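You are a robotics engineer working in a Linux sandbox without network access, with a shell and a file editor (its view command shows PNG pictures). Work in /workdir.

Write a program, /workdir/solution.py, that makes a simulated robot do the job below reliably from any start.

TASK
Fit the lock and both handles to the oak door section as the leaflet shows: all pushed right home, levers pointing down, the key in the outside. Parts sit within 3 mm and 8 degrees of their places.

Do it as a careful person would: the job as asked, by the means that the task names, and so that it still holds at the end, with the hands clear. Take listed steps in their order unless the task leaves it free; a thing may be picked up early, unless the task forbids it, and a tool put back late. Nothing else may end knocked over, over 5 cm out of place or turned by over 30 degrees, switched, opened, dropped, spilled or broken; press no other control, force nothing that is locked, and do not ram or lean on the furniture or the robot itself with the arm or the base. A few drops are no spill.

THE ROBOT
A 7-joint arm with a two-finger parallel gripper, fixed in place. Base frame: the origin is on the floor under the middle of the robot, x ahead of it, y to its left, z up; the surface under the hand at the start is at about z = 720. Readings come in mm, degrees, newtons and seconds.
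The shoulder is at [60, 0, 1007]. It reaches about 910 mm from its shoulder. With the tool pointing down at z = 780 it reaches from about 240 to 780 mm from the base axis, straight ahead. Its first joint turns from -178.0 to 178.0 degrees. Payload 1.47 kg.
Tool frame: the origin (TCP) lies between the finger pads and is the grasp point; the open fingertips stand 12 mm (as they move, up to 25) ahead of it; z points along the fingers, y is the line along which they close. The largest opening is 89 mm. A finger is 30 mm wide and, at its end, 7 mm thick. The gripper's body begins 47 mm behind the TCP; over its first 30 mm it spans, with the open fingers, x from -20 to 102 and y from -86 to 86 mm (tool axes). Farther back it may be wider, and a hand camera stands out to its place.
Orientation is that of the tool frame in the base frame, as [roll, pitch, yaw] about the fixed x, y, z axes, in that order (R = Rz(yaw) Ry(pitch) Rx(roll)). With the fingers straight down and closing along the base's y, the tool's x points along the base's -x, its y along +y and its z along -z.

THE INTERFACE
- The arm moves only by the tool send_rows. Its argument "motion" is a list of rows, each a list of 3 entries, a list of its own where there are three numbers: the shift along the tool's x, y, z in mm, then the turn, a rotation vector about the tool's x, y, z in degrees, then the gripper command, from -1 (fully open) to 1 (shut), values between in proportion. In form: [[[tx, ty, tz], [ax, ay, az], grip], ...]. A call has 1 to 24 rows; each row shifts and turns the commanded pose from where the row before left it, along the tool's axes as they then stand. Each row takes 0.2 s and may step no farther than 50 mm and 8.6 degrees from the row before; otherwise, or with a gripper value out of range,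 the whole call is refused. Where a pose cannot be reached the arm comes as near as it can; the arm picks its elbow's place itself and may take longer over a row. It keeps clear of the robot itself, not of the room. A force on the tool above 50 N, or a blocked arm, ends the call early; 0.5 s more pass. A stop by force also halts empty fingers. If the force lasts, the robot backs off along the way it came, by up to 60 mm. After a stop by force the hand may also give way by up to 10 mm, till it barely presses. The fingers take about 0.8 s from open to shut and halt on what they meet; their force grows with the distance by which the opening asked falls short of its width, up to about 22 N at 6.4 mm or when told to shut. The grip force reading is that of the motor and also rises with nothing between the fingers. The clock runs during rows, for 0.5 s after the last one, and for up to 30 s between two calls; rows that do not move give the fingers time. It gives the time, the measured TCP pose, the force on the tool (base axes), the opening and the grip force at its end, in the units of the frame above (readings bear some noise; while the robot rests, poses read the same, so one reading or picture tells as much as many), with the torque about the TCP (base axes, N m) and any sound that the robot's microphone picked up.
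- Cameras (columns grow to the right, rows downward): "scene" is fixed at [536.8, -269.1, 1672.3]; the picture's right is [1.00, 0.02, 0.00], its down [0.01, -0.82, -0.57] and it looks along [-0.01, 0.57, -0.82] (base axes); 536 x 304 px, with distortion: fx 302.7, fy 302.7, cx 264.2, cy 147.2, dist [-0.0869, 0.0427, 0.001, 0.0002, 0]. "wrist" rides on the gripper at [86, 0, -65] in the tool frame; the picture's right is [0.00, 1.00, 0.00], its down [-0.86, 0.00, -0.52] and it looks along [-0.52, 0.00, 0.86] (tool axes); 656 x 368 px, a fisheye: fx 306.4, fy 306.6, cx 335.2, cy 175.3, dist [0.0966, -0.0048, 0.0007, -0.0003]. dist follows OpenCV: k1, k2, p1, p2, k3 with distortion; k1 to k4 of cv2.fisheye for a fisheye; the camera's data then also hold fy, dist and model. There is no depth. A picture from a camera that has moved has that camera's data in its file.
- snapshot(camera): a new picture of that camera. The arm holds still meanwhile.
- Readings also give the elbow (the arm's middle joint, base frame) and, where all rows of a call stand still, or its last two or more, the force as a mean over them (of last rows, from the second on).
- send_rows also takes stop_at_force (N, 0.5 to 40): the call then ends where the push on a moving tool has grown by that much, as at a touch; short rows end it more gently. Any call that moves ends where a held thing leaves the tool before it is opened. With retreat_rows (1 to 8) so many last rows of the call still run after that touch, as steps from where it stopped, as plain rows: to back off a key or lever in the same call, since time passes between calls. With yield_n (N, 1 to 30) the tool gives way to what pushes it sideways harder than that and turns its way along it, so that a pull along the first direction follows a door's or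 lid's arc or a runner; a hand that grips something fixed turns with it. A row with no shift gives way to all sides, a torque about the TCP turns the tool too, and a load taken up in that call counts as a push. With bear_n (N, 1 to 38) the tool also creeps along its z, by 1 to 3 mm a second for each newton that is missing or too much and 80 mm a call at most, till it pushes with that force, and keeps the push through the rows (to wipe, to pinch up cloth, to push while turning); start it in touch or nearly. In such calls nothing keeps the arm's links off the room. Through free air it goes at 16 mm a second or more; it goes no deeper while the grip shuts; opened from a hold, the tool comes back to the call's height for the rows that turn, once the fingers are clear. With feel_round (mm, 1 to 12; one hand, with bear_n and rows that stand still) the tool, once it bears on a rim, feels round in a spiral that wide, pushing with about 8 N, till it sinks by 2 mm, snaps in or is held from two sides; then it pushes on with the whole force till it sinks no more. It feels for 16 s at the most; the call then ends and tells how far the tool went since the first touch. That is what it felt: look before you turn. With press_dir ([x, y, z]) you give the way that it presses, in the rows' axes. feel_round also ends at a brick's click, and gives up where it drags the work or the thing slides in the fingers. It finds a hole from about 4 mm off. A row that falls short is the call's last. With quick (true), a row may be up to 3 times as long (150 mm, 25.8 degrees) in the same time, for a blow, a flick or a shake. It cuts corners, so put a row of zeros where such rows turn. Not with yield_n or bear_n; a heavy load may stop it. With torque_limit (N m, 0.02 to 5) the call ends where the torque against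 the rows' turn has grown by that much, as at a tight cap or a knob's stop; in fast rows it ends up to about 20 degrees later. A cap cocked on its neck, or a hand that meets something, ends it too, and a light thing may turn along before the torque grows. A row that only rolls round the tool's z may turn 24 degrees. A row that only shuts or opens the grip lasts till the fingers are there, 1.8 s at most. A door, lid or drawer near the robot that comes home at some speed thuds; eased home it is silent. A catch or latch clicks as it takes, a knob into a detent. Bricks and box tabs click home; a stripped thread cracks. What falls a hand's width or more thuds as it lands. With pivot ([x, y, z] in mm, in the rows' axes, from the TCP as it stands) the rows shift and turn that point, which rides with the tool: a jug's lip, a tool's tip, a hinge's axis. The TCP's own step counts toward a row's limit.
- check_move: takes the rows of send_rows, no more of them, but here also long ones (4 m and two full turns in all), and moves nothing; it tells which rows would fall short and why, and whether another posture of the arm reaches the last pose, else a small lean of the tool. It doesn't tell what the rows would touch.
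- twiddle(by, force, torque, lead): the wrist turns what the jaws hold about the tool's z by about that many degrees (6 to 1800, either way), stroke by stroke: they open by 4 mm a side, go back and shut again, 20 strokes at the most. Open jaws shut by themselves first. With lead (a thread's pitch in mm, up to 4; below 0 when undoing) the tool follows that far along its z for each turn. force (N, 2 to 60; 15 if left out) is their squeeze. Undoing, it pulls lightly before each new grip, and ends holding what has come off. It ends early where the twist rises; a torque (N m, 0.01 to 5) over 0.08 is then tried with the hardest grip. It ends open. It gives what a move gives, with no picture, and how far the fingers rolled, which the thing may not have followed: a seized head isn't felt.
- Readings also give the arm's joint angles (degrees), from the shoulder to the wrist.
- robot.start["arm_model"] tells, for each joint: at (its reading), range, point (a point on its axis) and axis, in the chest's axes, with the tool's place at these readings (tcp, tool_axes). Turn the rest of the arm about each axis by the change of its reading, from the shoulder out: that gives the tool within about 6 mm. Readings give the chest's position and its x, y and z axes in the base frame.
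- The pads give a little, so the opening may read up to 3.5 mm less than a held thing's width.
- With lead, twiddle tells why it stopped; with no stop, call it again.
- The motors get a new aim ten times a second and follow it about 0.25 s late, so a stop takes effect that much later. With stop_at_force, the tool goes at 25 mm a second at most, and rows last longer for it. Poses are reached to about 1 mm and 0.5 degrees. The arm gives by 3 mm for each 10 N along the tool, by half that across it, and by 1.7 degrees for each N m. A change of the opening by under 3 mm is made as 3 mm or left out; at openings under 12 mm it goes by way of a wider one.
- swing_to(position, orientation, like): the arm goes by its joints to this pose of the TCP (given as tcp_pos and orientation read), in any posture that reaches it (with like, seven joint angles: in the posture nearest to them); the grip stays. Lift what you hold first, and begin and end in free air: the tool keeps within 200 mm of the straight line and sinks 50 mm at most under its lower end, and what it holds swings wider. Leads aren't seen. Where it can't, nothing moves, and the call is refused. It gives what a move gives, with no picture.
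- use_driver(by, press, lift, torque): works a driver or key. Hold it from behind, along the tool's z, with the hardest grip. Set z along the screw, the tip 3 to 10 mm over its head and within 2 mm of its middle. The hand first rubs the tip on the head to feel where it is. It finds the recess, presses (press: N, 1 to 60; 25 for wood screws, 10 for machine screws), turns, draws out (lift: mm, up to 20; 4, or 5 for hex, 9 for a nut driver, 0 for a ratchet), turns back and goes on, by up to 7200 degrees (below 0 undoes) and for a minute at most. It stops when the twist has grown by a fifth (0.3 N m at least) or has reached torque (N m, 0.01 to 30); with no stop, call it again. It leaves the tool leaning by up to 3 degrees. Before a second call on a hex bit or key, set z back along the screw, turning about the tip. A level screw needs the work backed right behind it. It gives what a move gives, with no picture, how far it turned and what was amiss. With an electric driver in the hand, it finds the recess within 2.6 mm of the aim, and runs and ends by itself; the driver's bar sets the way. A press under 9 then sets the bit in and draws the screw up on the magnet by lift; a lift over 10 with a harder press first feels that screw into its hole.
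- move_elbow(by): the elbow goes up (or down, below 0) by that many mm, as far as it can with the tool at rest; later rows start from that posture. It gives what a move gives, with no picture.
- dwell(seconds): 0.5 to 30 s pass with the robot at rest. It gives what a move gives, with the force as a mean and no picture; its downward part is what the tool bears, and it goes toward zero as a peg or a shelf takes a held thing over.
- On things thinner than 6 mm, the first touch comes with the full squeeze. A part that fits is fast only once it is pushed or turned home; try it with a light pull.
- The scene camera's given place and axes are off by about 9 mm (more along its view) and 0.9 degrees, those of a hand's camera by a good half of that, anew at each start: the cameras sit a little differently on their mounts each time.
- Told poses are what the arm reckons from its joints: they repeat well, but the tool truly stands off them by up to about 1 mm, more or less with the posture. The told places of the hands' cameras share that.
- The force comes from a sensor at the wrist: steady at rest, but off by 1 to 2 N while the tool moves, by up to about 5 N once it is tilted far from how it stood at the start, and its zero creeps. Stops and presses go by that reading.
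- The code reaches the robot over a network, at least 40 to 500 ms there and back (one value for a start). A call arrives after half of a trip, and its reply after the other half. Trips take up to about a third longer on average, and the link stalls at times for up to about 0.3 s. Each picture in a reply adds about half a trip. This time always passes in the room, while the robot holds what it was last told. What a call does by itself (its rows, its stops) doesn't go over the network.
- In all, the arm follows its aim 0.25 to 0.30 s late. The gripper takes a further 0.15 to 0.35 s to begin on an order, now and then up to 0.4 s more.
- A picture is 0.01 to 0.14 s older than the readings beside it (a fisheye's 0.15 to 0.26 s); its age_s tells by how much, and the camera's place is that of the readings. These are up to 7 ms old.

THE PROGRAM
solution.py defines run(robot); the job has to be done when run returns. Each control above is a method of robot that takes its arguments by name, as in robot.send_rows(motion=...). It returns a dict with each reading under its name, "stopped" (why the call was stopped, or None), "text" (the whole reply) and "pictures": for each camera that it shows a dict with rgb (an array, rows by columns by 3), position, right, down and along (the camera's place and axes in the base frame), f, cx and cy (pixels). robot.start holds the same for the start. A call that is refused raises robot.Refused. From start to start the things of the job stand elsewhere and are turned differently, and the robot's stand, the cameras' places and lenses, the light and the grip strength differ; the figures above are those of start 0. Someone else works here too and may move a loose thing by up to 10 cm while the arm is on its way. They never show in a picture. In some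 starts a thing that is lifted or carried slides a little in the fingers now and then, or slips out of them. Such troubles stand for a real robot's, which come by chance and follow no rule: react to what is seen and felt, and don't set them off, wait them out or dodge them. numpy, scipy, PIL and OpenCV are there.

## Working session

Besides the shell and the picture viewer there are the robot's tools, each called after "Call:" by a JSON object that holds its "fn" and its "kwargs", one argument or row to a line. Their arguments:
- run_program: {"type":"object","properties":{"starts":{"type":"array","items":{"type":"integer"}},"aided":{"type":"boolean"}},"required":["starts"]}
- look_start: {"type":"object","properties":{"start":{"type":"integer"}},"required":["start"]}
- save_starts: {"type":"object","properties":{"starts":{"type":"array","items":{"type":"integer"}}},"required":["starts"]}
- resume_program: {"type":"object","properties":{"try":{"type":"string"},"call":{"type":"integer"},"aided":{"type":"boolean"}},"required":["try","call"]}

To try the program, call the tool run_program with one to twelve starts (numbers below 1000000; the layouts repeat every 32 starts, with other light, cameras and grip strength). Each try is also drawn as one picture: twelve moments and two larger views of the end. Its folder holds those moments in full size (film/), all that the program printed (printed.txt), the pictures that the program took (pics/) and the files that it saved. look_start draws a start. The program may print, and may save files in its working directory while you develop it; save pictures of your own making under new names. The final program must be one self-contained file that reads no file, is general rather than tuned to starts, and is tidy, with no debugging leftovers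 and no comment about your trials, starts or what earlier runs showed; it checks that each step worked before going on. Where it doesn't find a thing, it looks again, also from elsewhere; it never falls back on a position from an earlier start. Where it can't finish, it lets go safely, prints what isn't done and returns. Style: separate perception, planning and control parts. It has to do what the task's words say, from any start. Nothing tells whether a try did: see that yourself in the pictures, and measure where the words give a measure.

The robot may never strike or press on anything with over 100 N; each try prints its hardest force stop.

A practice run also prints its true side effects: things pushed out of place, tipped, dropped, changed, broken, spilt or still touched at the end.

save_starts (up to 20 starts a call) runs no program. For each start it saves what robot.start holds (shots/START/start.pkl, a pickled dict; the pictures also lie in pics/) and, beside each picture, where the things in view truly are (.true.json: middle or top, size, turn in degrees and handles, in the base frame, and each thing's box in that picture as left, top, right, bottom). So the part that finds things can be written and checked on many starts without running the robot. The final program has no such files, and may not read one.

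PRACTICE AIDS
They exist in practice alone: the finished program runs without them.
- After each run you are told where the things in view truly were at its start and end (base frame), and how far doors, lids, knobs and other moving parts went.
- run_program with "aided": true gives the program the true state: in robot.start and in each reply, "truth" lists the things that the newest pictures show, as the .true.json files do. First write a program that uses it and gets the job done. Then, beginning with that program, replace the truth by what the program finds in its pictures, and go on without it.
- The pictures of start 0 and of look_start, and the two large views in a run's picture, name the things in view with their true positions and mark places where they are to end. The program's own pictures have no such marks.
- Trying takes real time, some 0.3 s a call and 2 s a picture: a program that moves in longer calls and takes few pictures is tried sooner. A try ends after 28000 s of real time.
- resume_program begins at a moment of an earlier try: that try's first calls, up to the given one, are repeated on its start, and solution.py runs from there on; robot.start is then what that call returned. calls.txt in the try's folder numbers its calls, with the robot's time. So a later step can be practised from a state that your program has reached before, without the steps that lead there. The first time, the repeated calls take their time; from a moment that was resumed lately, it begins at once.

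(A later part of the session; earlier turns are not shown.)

```bash
cd /workdir && cat src/scene.py
```

```text
# =============================================================================
# Perception: what stands where
# =============================================================================

BENCH_HEIGHT = 720.0                # roughly; the door's foot tells it better
SURE = 0.38                         # the least support with which a thing counts as seen
PLAIN = 0.5                         # with more, there is no need to look for a better pose
GONE = 0.28                         # with less, a thing is no longer there
FAINT = 0.25                        # likewise, of the support by its edges just where they should be
HOME_TOLERANCE = 1.5
MOST_SLACK = 2.1
SPINDLE_PLAY = 2.3                  # degrees, in the lock's hub
GAUGE_LENGTHS = 0, -3, 3, -7, 7, -12, 12, -20, 20
SEATED = (2, 2, 0.4, 3, 3, 4)        # how far a part in a holder may be from where the holder has it
BENCH_CELL = 10.0
BENCH_RADIUS = 600.0                # the parts lie this near the door
SLIPS = [(0, 0, 0), (0, 4, 0), (0, 9, 0), (4, 0, 0), (-4, 0, 0), (0, 0, 9), (0, 0, -9)]     # along, across, round
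LONGEST_SLIDE = 9.0, 14.0           # in the fingers, that pictures still follow
REACH = 880.0                       # nothing farther from the base axis can be picked up


def best_of(items):
    return max(items, key=lambda item: item.support, default=None)


class Scene:
    """The door, the bench top, the things that have been found, and those that were where they no longer are."""

    def __init__(self):
        self.door, self.items, self.bench, self.walls = None, [], np.zeros((0, 3)), []
        self.lost, self.refuted = [], []

    def without(self, *items):
        return [item for item in self.items if item not in items]

    def of(self, *kinds):
        return [item for item in self.items if item.kind in kinds]

    @property
    def foot(self):
        """The door's frame, lowered to the bench."""
        return self.door.T @ shift(0, 0, -DOOR_HEIGHT)

    @property
    def height(self):
        return BENCH_HEIGHT if self.door is None else self.foot[2, 3]

    def fitted(self):
        return [item for item in self.items if item.home is not None]

    def inland(self, point):
        """How far the point lies within the bench's rim."""
        return cv2.pointPolygonTest(cv2.convexHull(self.bench[:, :2].astype(np.float32)), point[:2].tolist(), True)

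    def in_holder(self, part):
        return any(part.clearance(board, 0) < -2.5 for board in self.of(*BOARDS))

    def at_door(self, item):
        return item.clearance(self.door, 30) < 30

    def neighbours(self, part, gap):
        """The loose parts, out of their holders, that lie this near to the part; the nearest first."""
        loose = [other for other in self.without(part) if other.kind in PARTS and other.home is None and not self.in_holder(other)]
        return sorted((other for other in loose if part.clearance(other, gap) < gap), key=lambda other: part.clearance(other, gap))

    def lift_needed(self, part):
        """How far the part has to rise to be well clear of what it sits in."""
        return next((rise for rise in (45, 75, 100) if all(Thing(part.shape, shift(0, 0, rise - 12) @ part.T).clearance(base, 0) > -2.5
                                                           for base in self.of(DOOR, *BOARDS))), 45)

    def free_spots(self, part, count):
        """Points of the bench, apart from each other, with the most room round them for the part."""
        points = self.bench[np.abs(np.linalg.norm(self.bench[:, :2], axis=1) - 550) < 190][::5]
        radius = np.linalg.norm(points[:, :2], axis=1)
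        room = np.min([cdist(points[:, :2], apply(item.T, item.shape.outline[::3])[:, :2]).min(1) for item in self.without(part)], 0)
        inland = (cdist(points, self.bench) < part.shape.radius + 25).sum(1) * BENCH_CELL ** 2 / (np.pi * (part.shape.radius + 25) ** 2)
        worth, spots = np.minimum(room, part.shape.radius + 70) + 200 * inland - 0.25 * np.abs(radius - 520), []
        for _ in range(count):
            spots.append(np.r_[points[np.argmax(worth), :2], self.height])
            worth[np.linalg.norm(points - spots[-1], axis=1) < 90] = -np.inf
        return spots

    def weigh(self, item, pictures, others, give=None):
        """Fit the item to the pictures that show it best, and note their support; give starts with the item's y, levelled."""
        large = item.shape.radius > 150
        views = best_pictures(item.centre[None], pictures, others, 8 if large else 5)[0]
        if views:
            fit([item], views, others, give or ((20, 20, 6, 1, 1, 10) if large else (10, 10, 4, 8, 8, 12)),
                (12, 6, 3) if large else (8, 4, 2.5), frame(item.centre, item.T[:3, 1] + 1e-6 * X, Z))
        item.support = support(item, views, others) * min(1, 0.6 + 0.2 * len(views)) if views else 0.0
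        return item

    def polish(self, item, pictures, others, give=None):
        """Weigh the item, and its look-alike poses too; it takes the best of them."""
        self.weigh(item, pictures, others, give)
        apart = [other for other in others if item.clearance(other, 0) > -4]
        for _ in range(3):
            least = 0 if self.sunk(item) else item.support + 0.01
            rivals = [self.weigh(Item(item.kind, item.T @ doubt), pictures, others, give) for doubt in item.kind.doubts]
            rival = best_of(rival for rival in rivals if rival.support > least and self.has_room(rival, apart))
            if rival is None:
                break
            item.T, item.support = rival.T, rival.support
        return item

    def worth(self, item):
        """The item's support, less for each time that a close look has shown no such thing there."""
        return item.support - 0.12 * sum(other.kind is item.kind and np.linalg.norm(other.centre - item.centre) < 8 for other in self.refuted)

    def seek(self, kind, spots, pictures, others, tumbled=False):
        """The best borne out thing of this kind near the spots that is clear of the others, or None."""
        for picture in pictures:
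            picture.explain(others, self.of(DOOR, *BOARDS) if tumbled else ())
        poses = search(kind.shape, kind.tumbles if tumbled else kind.rests, spots, pictures, others, 40 * tumbled)
        found = [self.weigh(Item(kind, T), pictures, others) for T in poses]
        found = sorted((item for item in found if self.has_room(item, others)), key=self.worth, reverse=True)
        found = [self.polish(item, pictures, others) for item in found[:4] if self.worth(item) > self.worth(found[0]) - 0.1]
        return max((item for item in found if self.has_room(item, others)), key=self.worth, default=None)

    def seek_part(self, kind, pictures, centre, radius, others, tumbled):
        """The best borne out part of this kind round the centre: at rest on the level, or else, if asked, in any attitude."""
        found = self.seek(kind, self.resting_spots(centre, radius), pictures, others)
        if tumbled and (found is None or self.worth(found) < PLAIN):
            rival = self.seek(kind, self.odd_spots(centre, radius, others), pictures, others, True)
            if rival is not None and self.worth(rival) > max(SURE, 0 if found is None else self.worth(found) + 0.05):
                return rival
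        return found

    def settle(self, part):
        """Put a part that is seen to all but touch the bench right onto it."""
        gap = apply(part.T, part.shape.outline)[:, 2].min() - self.height
        if part.home is None and -5 < gap < 2:
            part.T = shift(0, 0, -gap) @ part.T

    def sunk(self, item):
        """Whether it is a part that would reach into the bench, or into the slab of a board or of the door."""
        if item.kind not in PARTS:
            return False
        points = apply(item.T, item.shape.outline)
        points = points[np.linalg.norm(points - item.centre, axis=1) < 45]
        over = [np.all(np.abs(apply(inv(base.T), points)[:, :2]) < base.shape.solids[0].corners.max(0)[:2] - 6, 1)
                for base in self.of(DOOR, *BOARDS)]
        return np.any(points[:, 2] < self.height + BOARD_THICKNESS * np.any(over, 0) - 5)

    def has_room(self, item, others):
        cores = apply(item.T, item.shape.spheres[:, :3])
        return not self.sunk(item) and all(item.clearance(other, 0) > -6 and (other.kind is not item.kind or other.distance(cores, 0) > -2)
                                           for other in others)

    def find_door(self, spots, pictures):
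        door = self.seek(DOOR, spots, pictures, [])
        if door is not None and door.support > 0.25:
            self.door, self.items = door, [door]
        return self.door is not None

    def calibrate(self, pictures):
        """Fix the door's pose and the camera's place on the hand together."""
        for _ in range(2):
            self.polish(self.door, pictures, [])
            fit([self.door], pictures, [], (10, 10, 10, 1, 1, 5), (10, 6, 4, 2.5, 2), mount_give=(6, 6, 6, 1, 1, 1))
        self.door.support = support(self.door, pictures)

    def map_bench(self, pictures):
        """Find the points round the door where the pictures show bare bench top."""
        steps = np.arange(-700, 701, BENCH_CELL)
        local = np.array([(a, b, 0) for a, b in itertools.product(steps, steps)])
        points = apply(self.foot, local)
        tones = np.array([np.where(picture.visible(points, self.items)[:, None],
                                   picture.sample(picture.project(points)[None])[0], np.nan) for picture in pictures])
        hues = np.dstack([np.log(tones[..., :1] + 15) / 15, tones[..., 1:] / (tones[..., :1] + 15)])
        usual = np.nanmedian(hues[:, self.door.shape.solids[0].distance(local - DOOR_HEIGHT * Z) < 60], (0, 1))
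        votes = (np.abs(hues - usual).max(2) < 0.06).sum(0)
        bare = (votes > 0.6 * np.isfinite(tones[..., 0]).sum(0)).reshape(len(steps), -1).astype(np.uint8)
        bare = cv2.morphologyEx(bare, cv2.MORPH_OPEN, np.ones((3, 3)))
        patches = cv2.connectedComponents(cv2.dilate(bare, np.ones((5, 5))))[1] * bare
        self.bench = np.unique(np.r_[self.bench, points[patches.ravel() == np.bincount(patches[patches > 0]).argmax()]], axis=0)
        self.put_up_walls()

    def put_up_walls(self):
        """Bar the room beside the bench, which hasn't been looked at."""
        local = apply(inv(self.foot), self.bench)
        self.walls = [Thing(Shape().box(local[:, 0].min() + 100, 600, y, y + side * 60, 0, 600, edges=False), self.foot)
                      for side, y in ((-1, local[:, 1].min() - 80), (1, local[:, 1].max() + 80))]

    def resting_spots(self, centre, radius):
        """Spots round the centre, on the bench and on the boards, near which a part could lie."""
        spots = spots_round(np.r_[centre[:2], self.foot[2, 3]], radius)
        spots = spots[np.linalg.norm(spots[:, :2], axis=1) < REACH]
        on_bench = np.array([np.any(np.abs(self.bench - spot).max(1) < CELL) for spot in spots])
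        on_board = np.array([any(board.distance(spot[None], CELL) < CELL / 2 for board in self.of(DOOR, *BOARDS)) for spot in spots])
        return np.r_[spots[on_bench], spots[on_board] + BOARD_THICKNESS * Z]

    def odd_spots(self, centre, radius, others):
        """Spots round the centre near which a part could lean on one of the others, or lie on top of it."""
        beside = [spot for spot in self.resting_spots(centre, radius) if any(other.distance(spot[None] + 5 * Z, 70) < 70 for other in others)]
        tops = np.concatenate([apply(thing.T, thing.shape.ledges) for thing in self.of(DOOR, *BOARDS)])
        near = np.linalg.norm((tops - centre)[:, :2], axis=1) < radius
        return np.r_[np.reshape(beside, (-1, 3)), tops[near & (tops[:, 2] > self.height + 14)]]

    def lacks(self, kind):
        return len(self.of(kind)) < max(1, len(kind.homes))

    def unfitted(self, kind):
        """How many homes of this kind are still empty."""
        return len(kind.homes) - sum(item.kind is kind for item in self.fitted())

    def missing(self):
        return list(filter(self.lacks, BOARDS + LEAFLETS + PARTS))

    def keep(self, item, least=SURE):
        if item is not None and self.worth(item) > least:
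            self.items.append(item)
        return item in self.items

    def forget(self, item):
        self.items.remove(item)
        self.lost.append(item)

    def find_missing(self, pictures, centre, radius, tumbled=False):
        """Search these pictures for all that isn't known: boards, leaflets, parts in their holders, loose parts."""
        spots = spots_round(np.r_[centre[:2], self.height], radius + 100)
        for kinds, least in ((BOARDS, SURE), (LEAFLETS, PLAIN)):
            while self.keep(best_of(filter(None, (self.seek(kind, spots, pictures, self.items) for kind in filter(self.lacks, kinds)))), least):
                pass
        if not len(self.bench):
            self.map_bench(pictures)
        for board in self.of(*BOARDS):
            for kind, poses in board.kind.holders.items():
                if self.lacks(kind):
                    held = [self.weigh(Item(kind, board.T @ T), pictures, self.items, SEATED) for T in poses]
                    best = self.polish(best_of(held), pictures, self.items, SEATED)
                    self.keep(best if self.has_room(best, self.without(board)) else None)
        for kind in PARTS:
            while self.lacks(kind) and self.keep(self.seek_part(kind, pictures, centre, radius, self.items, tumbled), 0.3):
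                pass

    def find_hanging(self, part, pictures):
        """See whether a part that was lost on its way into the door has stayed in it; the lock may have stuck aslant."""
        found = []
        if part.home is not None and self.lacks(part.kind):
            self.gauge(part, pictures)
            part.support = support(part, pictures, self.items)
            found.append(part)
        for tilt, rise in itertools.product((-36, -24, -12, 12, 24, 36), (0, 15, 30)) if part.kind is LOCK and self.lacks(LOCK) else ():
            stuck = Item(LOCK, self.door.T @ shift(0, 0, rise + 1.4 * abs(tilt) - 37) @ turn(Y, tilt) @ shift(0, 0, 37))
            fit([stuck], pictures, self.items, (8, 1, 8, 1, 6, 1), (16, 8, 4, 2.5), stuck.T)
            stuck.support = support(stuck, pictures, self.items) - 0.05
            found.append(stuck)
        self.keep(best_of(found), SURE if part.kind.through else PLAIN - 0.05)

    def reconsider(self, part, pictures, in_doubt):
        """Give a part that is in doubt a pose that the pictures bear out clearly better; whether it is of its kind at all."""
        others = self.without(part)
        if in_doubt or part.support < SURE + 0.05:
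            rival = self.seek_part(part.kind, pictures, part.centre, CELL, others, True)
            if rival is not None and rival.support > part.support + 0.06:
                part.T, part.support = rival.T, rival.support
        if part.kind in LOOK_ALIKES:
            kind, step = LOOK_ALIKES[part.kind]
            rival = self.polish(Item(kind, part.T @ step), pictures, others)
            if rival.support > part.support + 0.06 and self.unfitted(kind):
                self.items = [*others, rival]
                if len(self.of(kind)) > len(kind.homes):
                    self.items.remove(min((item for item in others if item.kind is kind and item.home is None), key=self.worth))
        return part in self.items

    def shows(self, item, pictures, share):
        """In how many of the pictures this share of the item is in view."""
        points, count = apply(item.T, item.shape.points), 0
        for picture in pictures:
            front = points[~item.hides(picture.eye, points)]
            near = np.linalg.norm(item.centre - picture.eye) < 550
            count += near and picture.visible(front, self.without(item)).mean() > share
        return count

    def refit(self, item, pictures):
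        """Fit a loose thing anew; a part is taken to rest level unless the pictures clearly say otherwise."""
        kind, others = item.kind, self.without(item)
        if kind not in PARTS:
            return self.polish(item, pictures, others, (4, 4, 1.5, 0.3, 0.3, 2))
        free = self.polish(Item(kind, item.T), pictures, others, (4, 4, 3, 6, 6, 6))
        flat = best_of(self.polish(Item(kind, T), pictures, others, (4, 4, 1, 6 if kind.wheel and abs(T[2, 1]) < 0.1 else 0.1, 0.1, 6))
                       for T in kind.levelled(item.T) + kind.levelled(free.T))
        best = flat if flat is not None and flat.support > free.support - 0.05 else free
        item.T, item.support = best.T, best.support
        self.settle(item)
        return item

    def review(self, pictures, centre, radius):
        """Fit the loose things near the centre to new pictures, and forget those that are gone."""
        for item in self.of(*BOARDS, *LEAFLETS) + self.of(*PARTS):
            near = item.home is None and item.distance(centre[None], radius) < radius
            views = best_pictures(item.centre[None], pictures, self.without(item), 8)[0] if near else []
            before = Item(item.kind, item.T)
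            if self.shows(item, views, 0.6 if item.kind in PARTS else 0.4) >= 2 and self.refit(item, views).support < GONE:
                self.forget(item)
                self.refuted.append(before)

    def confirm(self, part, picture):
        """Fit a part that is about to be taken to a close picture; whether it is still there."""
        seen = Item(part.kind, part.T)
        fit([seen], [picture], self.without(part), (0.7, 0.7, 0.3, 0.2, 0.2, 0.4), (8, 4, 2.5))
        part.support = edge_support(seen, [picture], self.without(part))
        if part.support > FAINT:
            part.T = seen.T
        return part.support > FAINT

    def register(self, picture, base):
        """Correct the picture's tool pose by the door or a board in it, and return that pose."""
        if base is not None:
            items = [base, *self.fitted()] if base is self.door else [base]
            body = [Thing(item.shape, item.T) for item in items]
            give = (0.8, 0.8, 0.8, 0.12, 0.12, 0.12) if base is self.door else (1.5, 1.5, 0.8, 0.15, 0.15, 0.4)
            fit(body, [picture], self.without(*items), give, (6, 3, 2), shift(picture.tool[:3, 3]))
            picture.move_to(base.T @ inv(body[0].T) @ picture.tool)
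        return picture.tool

    def homes(self, kind):
        """The kind's homes in the door's frame. A spindle that bears just one lever tips within its play."""
        levers, hub = [item.home for item in self.fitted() if item.kind is LEVER], SPINDLE.homes[0]
        tilt = SPINDLE_PLAY * (levers.count(0) - levers.count(1)) * (kind in (SPINDLE, LEVER))
        return [hub @ turn(X, tilt) @ inv(hub) @ home for home in kind.homes]

    def home_of(self, part):
        return self.door.T @ self.homes(part.kind)[part.home]

    def target(self, part, site, picture):
        """The part's pose at the site, moved sideways along with what it goes on or into, as the picture shows that."""
        for anchor in self.of(part.kind.anchor) if site.home is not None else ():
            end = anchor.shape.outline[:, 1].max() * -np.sign(site.way @ anchor.T[:3, 1]) * Y
            seen, sideways = Thing(anchor.shape, anchor.T), self.door.T[:3, 0]
            give = (0.2, 0.5, 0.1, 1.0, 0.1, 1.0) if anchor.kind is SPINDLE else (0.3, 0.5, 0.1, 0.1, 0.1, 0.1)
            fit([seen], [picture], self.without(anchor), give, (4, 2), anchor.T)
            offset = apply(seen.T, end) - apply(self.home_of(anchor), end)
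            return shift((offset @ sideways) * sideways + (part.kind is KEY) * (offset @ site.way) * site.way) @ site.T
        return site.T

    def place(self, part, site, short):
        part.home = site.home
        part.T = shift(-short * site.way) @ (site.T if site.home is None else self.home_of(part))

    def sides_of(self, way):
        """The door's sides, -1 outside and 1 inside, that show a part which went in this way."""
        return (1,) if way @ self.door.T[:3, 1] < -0.5 else (-1,)

    def way_home(self, part):
        """The direction from a part in the door towards its home."""
        axis = self.home_of(part)[:3, :3] @ part.kind.entry
        return -axis if part.kind.through and (self.home_of(part) - part.T)[:3, 3] @ axis < 0 else axis

    def shortfall(self, part):
        return (self.home_of(part) - part.T)[:3, 3] @ self.way_home(part)

    def slack(self, part):
        """How far from home the part is best left: two levers that move as one with the spindle share a small gap."""
        shares = [self.shortfall(lever) / 2 for lever in self.fitted() if lever.kind is part.kind is LEVER]
        return sum(shares) if len(shares) == 2 and 0.6 < sum(shares) < MOST_SLACK else 0.0

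    def gauge(self, part, pictures):
        """See how far a part in the door stands from its home."""
        home, others, entry = self.home_of(part), self.without(part), part.kind.entry
        rivals = [Item(part.kind, part.T)] + [Item(part.kind, home @ shift(length * entry)) for length in GAUGE_LENGTHS]
        swing = (2, 1.5, 1) if part.kind is LEVER else (0.3, 0.3, 0.3)
        for rival in rivals:
            fit([rival], pictures, others, np.r_[0.3 + 2.5 * np.abs(entry), swing], (6, 3, 2), rival.T)
            rival.support = edge_support(rival, pictures, others) + 0.02 * (rival is rivals[0])
        best = best_of(rivals)
        part.T, part.support = home @ shift((apply(inv(home), best.T[:3, 3]) @ entry) * entry), best.support

    def inspect(self, pictures):
        """Gauge the parts in the door that the pictures show, and forget those that have come off; those that aren't home."""
        for picture in pictures:
            self.register(picture, self.door)
        gauged = []
        for part in self.fitted():
            if self.shows(part, pictures, 0.04 if part.kind.through else 0.15):
                self.gauge(part, pictures)
                if part.support < FAINT and part.kind not in (LOCK, CYLINDER, SPINDLE) and self.shows(part, pictures, 0.3):
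                    self.forget(part)
                else:
                    gauged.append(part)
        return [part for part in gauged if self.shortfall(part) > max(HOME_TOLERANCE, self.slack(part) + 0.6)]


class Load:
    """A part between the pads. Its pose in the tool frame follows from where it lay and from the pictures since.

    A touch is the tool's pose when a point of the part met the door's top. After a long slide its pose is in doubt.
    """

    def __init__(self, part, grip, tool):
        self.part, self.contact, self.exact = part, grip.contact, grip.exact
        self.held = self.guess = grip.contact.seated(inv(tool) @ part.T)
        self.views, self.touches, self.supports, self.in_doubt = [], [], [], False

    def fitted(self, T, slip, views, give, reaches):
        line = T[:3, :3] @ self.contact.line
        about = frame(apply(T, self.contact.point), line, np.cross(line, Y))
        item = Item(self.part.kind, about @ twist((slip[0], 0, slip[1], 0, slip[2], 0)) @ inv(about) @ T)
        fit([item], views, [], give, reaches, about)
        item.support = edge_support(item, views[-1:])
        return item

    def see(self, view):
        """Take in a new picture, given in the tool frame."""
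        earlier, roll = self.views[-3:], 0.1 if self.contact.flat or self.part.kind is ROSE else 1.0
        seen = self.fitted(self.guess, SLIPS[0], [*earlier, view], (0.5, 0.2, 0.3, roll, 0.3, 0.2), (5, 3, 2))
        self.views = [*earlier, view]
        if earlier:
            slid = best_of(self.fitted(seen.T, slip, [view], (3, 0.2, 3, 4 * roll, 6, 0.2), (12, 6, 3, 2)) for slip in SLIPS)
            gain, loss = slid.support - seen.support, edge_support(seen, earlier) - edge_support(slid, earlier)
            if gain >= 0.04 and gain + loss >= 0.16:
                slide = gap_between(*(item.T @ shift(self.contact.point) for item in (seen, slid)))
                self.in_doubt |= bool(np.any(np.greater(slide, LONGEST_SLIDE)))
                seen, self.guess, self.views, self.touches = slid, slid.T, [view], []
        self.held, self.part.support = seen.T, seen.support
        self.supports.append(seen.support)
        self.in_doubt |= seen.support < 0.48 * np.mean(self.supports[:2])
```

```bash
cd /workdir && sed -n 1,260p src/plan.py
```

```text
# =============================================================================
# Planning: free paths, views, and how to move a part
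# =============================================================================

ARM_RADIUS = 58.0
APPROACH = 60.0                     # length of the straight way to and from a grip
LEAST_GAP = 0.9
LONGEST_SWING = 50.0                # degrees, of any joint but the last
REGRIP_COST = 3.0
OVERHANG = 6.0                      # of a part's leading end, when it is to touch the door's top


def raised(T, offset):
    """The pose moved by this offset in the base frame."""
    return shift(offset) @ T


def steepness(poses):
    """The angles between the tool's z and straight down."""
    return np.degrees(np.arccos(np.clip(-poses[..., 2, 2], -1, 1)))


def in_steps(A, B, length, angle):
    """Poses from A, left out, to B in even steps that are no larger than these."""
    count = max(1, int(np.ceil(np.max(np.divide(gap_between(A, B), (length, angle))))))
    return [blend(A, B, k / count) for k in range(1, count + 1)]


def runs_to_ends(poses):
    """For each pose of a path, how far it is along the path from the start and from the end."""
    run = np.cumsum([0] + [np.dot(gap_between(A, B), (1, 1.5)) for A, B in zip(poses, poses[1:])])
    return run, run[-1] - run


def refined(poses, least):
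    """The path in steps that shrink to this length towards its ends."""
    room = np.minimum(*runs_to_ends(poses))
    steps = least + 0.3 * np.minimum(room[:-1], room[1:])
    return poses[:1] + [T for A, B, step in zip(poses, poses[1:], steps) for T in in_steps(A, B, step, step / 1.5)]


def nudged(T, way, sideways, upwards, roll):
    """The pose moved across the way, and rolled about it."""
    about = frame(T[:3, 3], Z if abs(way[2]) < 0.7 else T[:3, 1], way)
    return about @ twist((upwards, sideways, 0, 0, 0, roll)) @ inv(about) @ T


class Leg:
    """A piece of a way: tool poses to follow and, if the arm may swing there instead, the posture at its end."""

    def __init__(self, poses, posture=None):
        self.poses, self.posture = poses, posture


class Site:
    """A place for a part on a base, if any, reached straight along way; it meets something from depth short of it on."""

    def __init__(self, local, base=None, way=-Z, depth=0.0, cost=0.0, home=None):
        self.local, self.base, self.way, self.depth, self.cost, self.home = local, base, way, depth, cost, home

    @property
    def T(self):
        return self.local if self.base is None else self.base.T @ self.local

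    @property
    def sideways(self):
        return abs(self.way[2]) < 0.7


class Stance:
    """The tool's pose where it takes or leaves a part, and the way by which the open hand comes or goes.

    A part that is taken comes free by the shift lift; one that is left is still short of its site by short.
    """

    def __init__(self, tool, away, opening, cost):
        self.tool, self.away, self.opening, self.cost, self.lift, self.short = tool, away, opening, cost, None, 0.0


class Move:
    """A part taken with a grip and left at a site, or just anywhere if that is None."""

    def __init__(self, grip, take, site, leave, cost):
        self.grip, self.take, self.site, self.leave, self.cost = grip, take, site, leave, cost


class Planner:
    """Finds ways for the arm among the things of the scene."""

    def __init__(self, kinematics, mount, scene):
        self.kinematics, self.mount, self.scene = kinematics, mount, scene
        column = Shape().prism(arc((0, 0), 80, count=13)[:-1], -270, 80).prism(arc((0, 0), 175, count=13)[:-1], -400, -264)
        self.body = Thing(column, shift(kinematics.shoulder))

    def obstacles(self, *left_out):
        """All things but these, and the room where a part that was lost up at the door may have stayed."""
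        ghosts = [item for item in self.scene.lost if self.scene.at_door(item) and item.centre[2] > self.scene.height + 100]
        return [*self.scene.without(*left_out), *self.scene.walls, *ghosts]

    def postures(self, poses, near=None):
        """Postures for the poses, and whether the arm takes them with ease."""
        q, reached = self.kinematics.inverse(np.array(poses), near)
        return q, reached & (q[:, 1] > -32) & (np.abs(q[:, 2]) < 60) & (q[:, 5] > 12) & (np.abs(q[:, 6]) < 170)

    def gap(self, tool, opening, obstacles, limit, load=None):
        """The least gap, up to limit, from the obstacles and the bench to the hand and its load."""
        hand = Thing(hand_shape(round(opening)), tool)
        for thing in [hand] if load is None else [hand, Thing(load[0], tool @ load[1])]:
            limit = min(limit, apply(thing.T, thing.shape.outline)[:, 2].min() - self.scene.height)
            for obstacle in (*obstacles, self.body):
                limit = thing.clearance(obstacle, limit) if limit > -1 else limit
        return limit

    def arm_gap(self, q, obstacles, limit):
        """The least gap, up to limit, from the obstacles and the bench to the forearm in these postures."""
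        joints = self.kinematics.forward(q)[1].swapaxes(0, 1)
        axis = np.r_[np.linspace(joints[3], joints[5], 9), np.linspace(joints[5], joints[6], 3)].reshape(-1, 3)
        gaps = [obstacle.distance(axis, ARM_RADIUS + limit + 1) for obstacle in obstacles]
        return min(limit, min([axis[:, 2].min() - self.scene.height, *gaps]) - ARM_RADIUS)

    def arm_is_free(self, poses, obstacles, least_gap=5):
        q, reached = self.postures(poses)
        return reached.all() and self.arm_gap(q, obstacles, least_gap) >= least_gap

    # ---- paths ----

    def route(self, start, posture, goal, opening, obstacles, load=None):
        """Legs that lead freely from start, in this posture, to the goal; None if there are none."""
        end, reached = self.postures([goal])
        for caution in (1, 0.25) if reached[0] else ():
            for tops in self.tops(start, goal, lambda T: self.gap(T, opening, obstacles, 30, load)):
                (first, last), reached = self.kinematics.inverse(tops, np.r_[[posture], end], tuck=(0, 0.3))
                if (reached[0] or gap_between(start, tops[0])[0] < 1) and (self.postures(tops[1:])[1][0] if caution == 1 else reached[1]):
                    sweep = np.linspace(first, last, int(np.abs(last - first).max() / 4) + 2)
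                    rise, descent = [start, *in_steps(start, tops[0], 25, 6)], [tops[1], *in_steps(tops[1], goal, 25, 6)]
                    poses = [*rise, *self.kinematics.forward(sweep)[0][1:-1], *descent]
                    if self.is_free(poses, sweep, opening, obstacles, load, caution):
                        if load is None and len(sweep) > 5:
                            return self.legs(rise, sweep, descent, 10 * caution ** 0.5)
                        return [Leg(refined(poses, 10 * caution ** 0.5)[1:])]
        return None

    def legs(self, rise, sweep, descent, step):
        """A way up, across and down as legs; the sweep is cut into swings so short that they hardly bulge."""
        across = [*self.kinematics.forward(sweep)[0][:-1], descent[0]]
        pieces = np.array_split(np.arange(1, len(sweep)), int(np.abs(sweep[-1] - sweep[0])[:6].max() / LONGEST_SWING) + 1)
        up, down = ([Leg(refined(poses, step)[1:])] if gap_between(poses[0], poses[-1])[0] > 1 else [] for poses in (rise, descent))
        return [*up, *(Leg([across[k] for k in piece], sweep[piece[-1]]) for piece in pieces), *down]

    def tops(self, start, goal, room):
        """Yield pairs of poses over the start and the goal: right over them, nearer to the robot, and where there is most room."""
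        def inward(T, pull):
            outward = (T[:3, 3] - self.kinematics.shoulder) * (1, 1, 0)
            return -np.clip(np.linalg.norm(outward) - 420, 0, pull) * unit(outward)

        def roomiest(T):
            return max((70 * level(angle) for angle in range(0, 360, 45)),
                       key=lambda lean: min(room(raised(T, share * (lean + 200 * Z))) - 25 * share for share in (0.1, 0.2, 0.35, 0.5, 0.7)))

        for pull in (0, 70, 160, None):
            leans = [roomiest(T) if pull is None else inward(T, pull) for T in (start, goal)]
            for height in self.scene.height + np.array([0, 130, 200, 270, 340, 420])[int(gap_between(start, goal)[0] > 100):]:
                yield np.array([raised(T, max(0, height - T[2, 3]) * Z + lean) for T, lean in zip((start, goal), leans)])

    def is_free(self, poses, sweep, opening, obstacles, load, caution):
        """Whether a path keeps clear of everything, the more so the farther it is from its ends."""
        q, reached = self.kinematics.inverse(np.array(poses))
        reached[0] = True
        if self.arm_gap(np.r_[q[reached], sweep], obstacles, 4) < self.arm_gap(np.r_[q[:1], sweep[:1]], obstacles, 6) - 2:
            return False
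        poses = refined(poses, 4)
        needs = np.clip(0.15 * caution * np.minimum(*runs_to_ends(poses)) - 1, -0.5, 20 * caution ** 0.5)
        order = np.argsort(np.arange(len(poses)) * 0.618 % 1)
        return all(self.gap(poses[k], opening, obstacles, needs[k], load) >= needs[k] for k in order)

    # ---- views ----

    def viewpoint(self, target, side, slant, distance):
        """The tool's pose from which the camera sees the target just clear of the fingers.

        The camera stands towards the heading side from the target, slant degrees off the vertical.
        """
        sight = self.mount.T[:3, :3] @ apply(turn(X, 8), Z)
        T = frame((0, 0, 0), level(side), -Z) @ turn(Y, np.degrees(np.arctan2(-sight[0], sight[2])) - slant)
        return raised(T, target - apply(T, self.mount.T[:3, 3] + distance * sight))

    def views(self, target, options, least_gap=25):
        """Of the options (side, slant, distance), in their order, the tool poses that are reached and free."""
        poses, obstacles = [self.viewpoint(target, *option) for option in options], self.obstacles()
        for T, q, reached in zip(poses, *self.postures(poses)):
            if reached and self.arm_gap(q, obstacles, self.gap(T, FULL_OPENING, obstacles, least_gap)) >= least_gap:
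                yield T

    def one_view_each(self, wishes):
        """For each (target, side, slant, distance) the view asked for, or one much like it."""
        changes = sorted(itertools.product((0, -20, 20), (0, -9, 9, -18, 18)), key=lambda change: np.abs(change) @ (1, 2.1))
        for target, side, slant, distance in wishes:
            yield from itertools.islice(self.views(target, [(side + a, slant + b, distance + 1.5 * abs(b)) for a, b in changes]), 1)

    def door_searches(self):
        """Rounds of views from high over the bench, each with the spots at which the door may stand."""
        base = self.kinematics.shoulder * (1, 1, 0) + BENCH_HEIGHT * Z
        spots = spots_round(base, 700)
        for sides in ((55, 25, -5), (-35, 10, 40, 80), (110, -65)):
            yield self.one_view_each((base + 500 * level(side), side, 2, 500) for side in sides), spots[cdist(spots, [base])[:, 0] > 300]

    def bench_views(self, round_number):
        """Three rows of views along the bench, the last one of what stands behind the door; they differ from round to round."""
        ahead, stagger = heading(self.scene.foot[:3, 0]), (0, 50, -50)[round_number % 3]
        rows = [(-70, y, 0, 14, 405) for y in (-340, -120, 120, 340)] + [(150, y, 0, -14, 405) for y in (340, 120, -120, -340)]
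        rows += [(300, y, 120, -28, 400) for y in (-220, 150) if round_number == 0]
        return self.one_view_each((apply(self.scene.foot, (x - abs(stagger), y + stagger, z)), ahead - stagger / 2, slant, distance)
                                  for x, y, z, slant, distance in rows)

    def door_views(self, sides):
        """Two close views of each of these sides of the door."""
        ahead = heading(self.scene.door.T[:3, 0])
        return self.one_view_each((apply(self.scene.door.T, (x, 30 * side, -50)), ahead + side * swing, slant, distance)
                                  for side in sides for x, swing, slant, distance in ((-10, 115, 32, 235), (10, 62, 50, 215)))

    def wide_views(self, centre):
        ahead = heading(centre - self.kinematics.shoulder)
        return self.one_view_each((centre, ahead + swing, slant, 390) for swing, slant in ((-70, 18), (0, -10), (70, 18)))

    def views_round(self, item, count):
        """Tool poses for close looks at the item from different sides."""
        options = itertools.product(range(0, 360, 30), (-25, -5, 15, 35), (200, 270))
        points, others = apply(item.T, item.shape.points), self.scene.without(item)
        poses = list(self.views(item.centre, list(options), 35))
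        eyes = np.array([apply(T, self.mount.T[:3, 3]) for T in poses]).reshape(-1, 3)
        shown = np.array([1 - np.any([other.hides(eye, points) for other in others], 0).mean() for eye in eyes])
        worth, chosen = 3 * shown - np.linalg.norm(eyes - item.centre, axis=1) / 200 - steepness(np.reshape(poses, (-1, 4, 4))) / 100, []
        for _ in range(min(count, len(poses))):
            spread = cdist(unit(eyes - item.centre), unit(eyes[chosen] - item.centre)).min(1, initial=0.9)
            chosen.append(np.argmax(worth + 2 * spread))
        return sorted((poses[k] for k in chosen), key=lambda T: wrap(heading(T[:, 0]) - heading(item.centre)))

    # ---- moving parts ----

    def stance(self, tool, part, width, openings, obstacles):
        """The best way for the open hand to or from a part that it holds with the tool at this pose."""
        tight, best = self.gap(tool, width, obstacles, 4), None
        for opening, away in itertools.product(openings, (-tool[:3, 2], Z)) if tight > LEAST_GAP else ():
            opening, gap = min(opening, FULL_OPENING), tight
            poses = [raised(tool, length * away) for length in (0, 8, 20, 38, APPROACH)]
            for T in poses:
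                if gap > LEAST_GAP:
                    gap = Thing(hand_shape(round(opening)), T).clearance(part, self.gap(T, opening, obstacles, gap))
            cost = (4 - gap) / 2.5 + (openings[0] - opening) / 30
            if gap > LEAST_GAP and (best is None or cost < best.cost - 0.05) and self.arm_is_free(poses[::4], obstacles):
                best = Stance(tool, away, opening, cost)
            if best is not None and gap >= tight - 0.1:
                break
        return best

    def lifts(self, part, obstacles):
        """The shifts by which the part comes free: straight up if it can, else aslant."""
        def room(way):
            return min(Thing(part.shape, raised(part.T, way)).clearance(other, 0) for other in obstacles)
```

```bash
cd /workdir && sed -n 260,500p src/plan.py
```

```text
        least, up = room(0 * Z) - 1.5, self.scene.lift_needed(part) * Z
        ways = [up] + [up + lean * level(angle) for lean in (20, 60) for angle in range(0, 360, 45)]
        free = (way for way in ways if all(room(share * way) >= least for share in (0.1, 0.25, 0.5, 1)))
        first = next(free, up)
        return [up] if first is up else [first, *itertools.islice(free, 2)]

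    def taking(self, part, grip, lifts, obstacles):
        tool = part.T @ grip.tool
        stance = self.stance(tool, part, grip.width, (grip.width + 16, grip.width + 9), obstacles)
        for lift in lifts if stance else ():
            way_up = [raised(tool, share * lift) for share in (0.3, 0.6, 1)]
            if all(self.gap(T, grip.width, obstacles, 1) >= 1 for T in way_up) and self.arm_is_free(way_up[-1:], obstacles):
                stance.lift = lift
                return stance
        return None

    def leaving(self, kind, grip, site, obstacles):
        most_short = FITTINGS[kind].most_short if site.home is not None else 0
        for short in np.arange(max(0, most_short - 24), most_short + 0.1, 1.0):
            T = raised(site.T, -short * site.way)
            if short == most_short or self.gap(T @ grip.tool, grip.width, obstacles, 1.5) >= 1.5:
                break
        stance = self.stance(T @ grip.tool, Thing(kind.shape, T), grip.width, (grip.width + 9,), obstacles)
        way_in = [raised(site.T @ grip.tool, -length * site.way) for length in np.linspace(short + 4, site.depth + 20, 4)]
        if stance is None or any(self.gap(T, grip.width, obstacles, 1) < 1 for T in way_in) or not self.arm_is_free(way_in[-1:], obstacles):
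            return None
        stance.short, stance.cost = short, stance.cost + short / max(most_short, 1)
        return stance

    def strain(self, tools, widths):
        """The cost of these tool poses, by their steepness and a low wrist; endless where the hand would dip into the bench."""
        up, corners = tools[:, 2, :3], np.concatenate([solid.corners for solid in hand_shape(0).solids[6:]])
        tips = up[:, 2] * fingertip(widths) - np.abs(up[:, 0]) * PAD_HALF - np.abs(up[:, 1]) * (widths / 2 + 7.5)
        clear = tools[:, 2, 3] + np.minimum(tips, (up @ corners.T).min(1)) > self.scene.height + LEAST_GAP
        wrist = tools[:, 2, 3] - WRIST_LENGTH * up[:, 2] - self.scene.height
        return np.where(clear & (steepness(tools) < 100), (steepness(tools) / 45) ** 2 + (130 - wrist).clip(0) / 20, np.inf)

    def grips(self, part):
        """The part's grips, but for those much like the ones that have just failed."""
        return [grip for grip in FITTINGS[part.kind].grips
                if all(np.trace(grip.tool.T[:3, :3] @ failed.tool[:3, :3]) < 2.85 for failed in part.failed[-2:])]

    def grip_costs(self, part, grips):
        tools, widths = np.array([grip.tool for grip in grips]), np.array([grip.width for grip in grips])
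        return np.array([grip.cost for grip in grips]) + (0 if part is None else self.strain(part.T @ tools, widths))

    def pairs(self, part, sites, grips, take):
        """Yield (least cost, site, grip) for all that the arm reaches, the cheapest first; the part is None if it is held."""
        costs = self.grip_costs(part, grips)
        grips, costs = list(itertools.compress(grips, np.isfinite(costs))), costs[np.isfinite(costs)]
        tools, widths = np.reshape([grip.tool for grip in grips], (-1, 4, 4)), np.array([grip.width for grip in grips])
        ends = np.array([site.T @ tools for site in sites])
        costs = np.array([costs + site.cost + self.strain(poses, widths) for site, poses in zip(sites, ends)])
        costs[np.einsum("sgij,j,si->sg", ends[..., :3, :3], self.mount.T[:3, 3], [site.way for site in sites]) > 20] = np.inf
        order = np.transpose(np.unravel_index(np.argsort(costs, None)[:np.isfinite(costs).sum()], costs.shape))
        possible, known = np.ones(len(grips), bool), np.full(len(grips), part is None)
        while len(order := order[possible[order[:, 1]]]):
            new = np.unique(order[:100, 1][~known[order[:100, 1]]])
            if len(new):
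                possible[new], known[new] = self.postures(part.T @ tools[new])[1], True
                continue
            batch, order = order[:100], order[100:]
            for s, k in batch[self.postures(ends[batch[:, 0], batch[:, 1]])[1]]:
                possible[k] = part is None or take(grips[k]) is not None
                yield costs[s, k], sites[s], grips[k] if possible[k] else None

    def best_move(self, part, sites, grips, obstacles, held, rivals, onward=lambda site: 0):
        """The cheapest of the first few ways to bring the part to one of the sites; onward tells the cost from a site on."""
        lifts = [] if held else self.lifts(part, obstacles)
        take = lru_cache(None)(lambda grip: None if held else self.taking(part, grip, lifts, obstacles))
        moves, rests, pairs = [], {}, self.pairs(None if held else part, sites, grips, take) if sites and grips else ()
        for cost, site, grip in itertools.islice(pairs, 2500 if rivals == 1 else 12000):
            if len(moves) >= rivals or len(rests) > 24:
                break
            if grip and np.isfinite(rests.get(site, 0)):
                leave = self.leaving(part.kind, grip, site, obstacles)
                if leave and site not in rests:
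                    rests[site] = onward(site)
                if leave and np.isfinite(rests[site]):
                    moves.append(Move(grip, take(grip), site, leave, cost + leave.cost + rests[site] + (0 if held else take(grip).cost)))
        return min(moves, key=lambda move: move.cost, default=None)

    def homes(self, kind):
        """The sites in the door that still lack a part of this kind."""
        door, taken = self.scene.door, [item.home for item in self.scene.of(kind)]
        return [Site(home @ twin, door, sign * (door.T @ home)[:3, :3] @ kind.entry, FITTINGS[kind].depth, home=k)
                for k, home in enumerate(self.scene.homes(kind)) if k not in taken
                for twin in kind.twins for sign in (1, -1)[:1 + kind.through]]

    def entered(self, part):
        """The home that the part has begun to go into, or None."""
        return next((site.home for site in self.homes(part.kind) if np.all(np.less(gap_between(site.T, part.T), (site.depth, 6)))), None)

    def vacant(self, part, sites):
        others = [other for other in self.scene.without(part) if other.kind in PARTS + LEAFLETS and other.home is None]
        return [site for site in sites if all(Thing(part.shape, site.T).clearance(other, 6) >= 6 for other in others)]

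    def bench_sites(self, part, attitudes):
        """Sites at free spots of the bench; the later spots and attitudes count for less."""
        return self.vacant(part, [Site(shift(spot) @ T, cost=0.1 * n + 0.3 * (k // 2))
                                  for n, spot in enumerate(self.scene.free_spots(part, 3))
                                  for k, attitude in enumerate(attitudes) for T in resting(part.shape, [attitude], 30)])

    def stations(self, part):
        """Sites where the part can be set down to be taken anew, this time as it has to be held."""
        kind, sites = part.kind, []
        if kind in (PLATE, ROSE):
            return self.bench_sites(part, [turn(Y, roll) @ twin for roll in (0, -20, 20, -40, 40) for twin in kind.twins])
        if kind not in (LOCK, LEVER):
            return self.open_sites(part)
        for board in self.scene.of(*BOARDS):
            sites += [Site(T, board, depth=58 if kind is LEVER else 28) for T in board.kind.holders.get(kind, ())]
        if kind is LOCK and not self.scene.fitted():
            sites += [Site(shift(0, 0, 6.5) @ turn(Z, a) @ turn(X, b) @ shift(0, 0, 35), self.scene.door, cost=1.0)
                      for a in (0, 180) for b in (-90, 90)]
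        return self.vacant(part, sites)

    def open_sites(self, part):
        """Sites where the part would lie much as it does now, but with room all round."""
        attitudes = {tuple(T[2].round(2) + 0): T for T in (attitude @ twin for attitude in part.kind.attitudes for twin in part.kind.twins)}
        return self.bench_sites(part, sorted(attitudes.values(), key=lambda T: -T[2, :3] @ part.T[2, :3])[:2])

    def next_move(self, part, grip=None, stops=2, at=None):
        """The part's next move on its way into the door, with so many stops at most; None if there is none.

        grip is the one in which it is held by now; at is a pose for a rough plan from there.
        """
        held, start, obstacles = grip is not None, part if at is None else Item(part.kind, at), self.obstacles(part)
        grips, rough = [grip] if held else self.grips(start), at is not None
        move = self.best_move(start, self.vacant(part, self.homes(part.kind)), [grip for grip in grips if grip.exact], obstacles, held, 1 if rough else 30)
        for later, sites in enumerate((self.stations, self.open_sites)[:stops]):
            def onward(site):
                rest = self.next_move(part, None, later, site.T)
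                return np.inf if rest is None else rest.cost + REGRIP_COST

            if move is None or move.cost > (2 * later + 1) * (REGRIP_COST + 2):
                detour = self.best_move(start, sites(part), grips, obstacles, held, 1 if rough else (8, 2)[later], onward)
                move = min(filter(None, (move, detour)), key=lambda move: move.cost, default=None)
        return move

    def carry_on(self, part, grip, move):
        """The move as planned, with the grip as it has turned out; failing that, a new one."""
        obstacles = self.obstacles(part)
        return self.best_move(part, [move.site], [grip], obstacles, True, 1) or self.next_move(part, grip)

    def clearing(self, part):
        """A move that merely takes the part, with any grip that serves; None if there is none."""
        grips, obstacles = self.grips(part), self.obstacles(part)
        costs, lifts = self.grip_costs(part, grips), self.lifts(part, obstacles)
        for k in np.argsort(costs)[:np.isfinite(costs).sum()]:
            if take := self.taking(part, grips[k], lifts, obstacles):
                return Move(grips[k], take, None, None, costs[k])
        return None

    def parking(self, part, grip, in_doubt):
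        """A move that leaves the held part where it stands or lies securely, or None."""
        sites = self.open_sites(part) + ([] if in_doubt else self.stations(part))
        return self.best_move(part, sites, [grip], self.obstacles(part), True, 8)

    def ways_out(self, part, obstacles):
        """Level shifts by which the part can slide to where it has more room, the best first."""
        outline, middle = apply(part.T, part.shape.outline[::3]), part.centre
        walls = np.concatenate([apply(other.T, other.shape.outline) for other in obstacles])
        walls = walls[walls[:, 2] > outline[:, 2].min() + 3]
        least = min(part.clearance(other, 0) for other in obstacles) - 1

        def worth(way):
            gaps = cdist((outline + way)[:, :2], walls[:, :2]) - 0.15 * (walls[:, 2] - middle[2]).clip(0)
            room = min(gaps.min(), 30) + min(self.scene.inland(middle + way) - 80, 0)
            return room - 0.1 * np.linalg.norm(way) - 0.3 * max(0, abs(np.linalg.norm((middle + way)[:2]) - 530) - 170)

        ways = sorted((length * level(angle) for length in (25, 45, 80, 120) for angle in range(0, 360, 20)), key=worth, reverse=True)
        return (way for way in ways if all(Thing(part.shape, raised(part.T, share * way + Z)).clearance(other, 0) >= least
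                                           for share in (0.1, 0.25, 0.5, 0.75, 1) for other in obstacles))

    def nudges(self, part, on_top):
        """Yield (tool pose, shift) for pushing the part into the open with the shut fingers, or for dragging it there by its top."""
        obstacles, spheres = self.obstacles(part), part.shape.spheres
        middle = apply(part.T, spheres[np.argmax(spheres[:, 3]), :3]) * (1, 1, 0)
        outline, headings = apply(part.T, part.shape.outline), []
        leans = [-Z, *(lean * level(heading(middle) + angle) - Z for lean in (0.3, 0.7) for angle in range(0, 360, 45))]
        for way in self.ways_out(part, obstacles):
            ahead, aside = unit(way), np.cross(Z, unit(way))
            if any(ahead @ earlier > 0.8 for earlier in headings):
                continue
            lane = outline[np.abs((outline - middle) @ aside) < PAD_HALF]
            rear, low, top = ((lane - middle) @ ahead).min(), lane[:, 2].min(), lane[:, 2].max()
            tips = ([middle + offset + top * Z for offset in (0 * Z, 7 * ahead, 7 * aside, -7 * aside)] if on_top else
                    [middle + (rear - back) * ahead + height * Z for height in np.linspace(low + 2, top - 4, 3) for back in (10, 18)])
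            for tip, lean, x in itertools.product(tips, leans, (aside, -aside, ahead, -ahead)):
                T = frame(tip - fingertip(0) * unit(lean), x, lean)
                T = raised(T, (PAD_HALF * abs(T[2, 0]) + 7.5 * abs(T[2, 1])) * Z)
                shove = way if on_top else way + 8 * ahead
                poses = [raised(T, offset) for offset in (0 * Z, shove / 2, shove, 25 * Z, APPROACH * Z, shove + APPROACH * Z)]
                if (all(self.gap(P, 0, obstacles, 1) >= 1 for P in poses) and self.arm_is_free(poses[::2], obstacles)
                        and (on_top or all(Thing(hand_shape(0), P).clearance(part, 1) >= 1 for P in (T, poses[3])))):
                    headings.append(ahead)
                    yield T, shove
                    break

    def over_free_spots(self, part, held):
        """Poses of the tool, pointing down, that hold the part a little over free spots of the bench."""
        for spot, swing in itertools.product(self.scene.free_spots(part, 3), (0, 60, -60)):
            T = frame(spot, level(heading(spot) + swing), -Z)
            outline = apply(T @ held, part.shape.outline)
            yield raised(T, spot - np.r_[outline[:, :2].mean(0), outline[:, 2].min() - APPROACH])

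    def soundings(self, kind, site):
        """Poses of the part with its leading end, or each peg in turn, on the door's top; with each, the point that touches."""
        fitting, door = FITTINGS[kind], self.scene.door.T
        up, across = door[:3, 2], np.cross(site.way, door[:3, 2])
        for side in (-1, 1) if fitting.pegs else (0,):
            foot = side * fitting.pegs * across - OVERHANG / 2 * site.way
            point = apply(inv(site.T), site.T[:3, 3] + fitting.front * site.way - fitting.sole * up + foot)
            T = nudged(site.T, site.way, 0, 0, 8 * side)
            yield raised(T, door[:3, 3] + (OVERHANG - 22) * site.way + foot - apply(T, point)), point

    def pushing(self, part, way):
        """The opening, and the tool's poses over, before and at the end of a push that brings the part home.

        A lever hangs on the spindle so that it would take that along; a push that rises lifts it free.
        """
        fitting, home, slack = FITTINGS[part.kind], self.scene.home_of(part), self.scene.slack(part)
        back = apply(home, fitting.back * (1, np.sign(way @ home[:3, 1]) if part.kind.through else 1, 1))
        tip, run = fingertip(fitting.straddle), max((home - part.T)[:3, 3] @ way, 0) + (4 if part.kind is LEVER else 8)
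        if part.kind is LOCK:
            end = frame(back + tip * Z, home[:3, 0] + home[:3, 1], -Z)
        else:
            end = frame(back - PAD_HALF * way + (tip - 5) * Z, -way, -Z)
        rise = 0.15 if self.scene.unfitted(LEVER) else min(1.5, 20 / run)
        course = way + (part.kind is LEVER and not slack) * rise * Z
        start, beyond = raised(end, -run * course), 0 if slack or part.kind.through or part.kind is KEY else 3
        return fitting.straddle, raised(start, 45 * Z), start, raised(end, (beyond - slack) * course)
```

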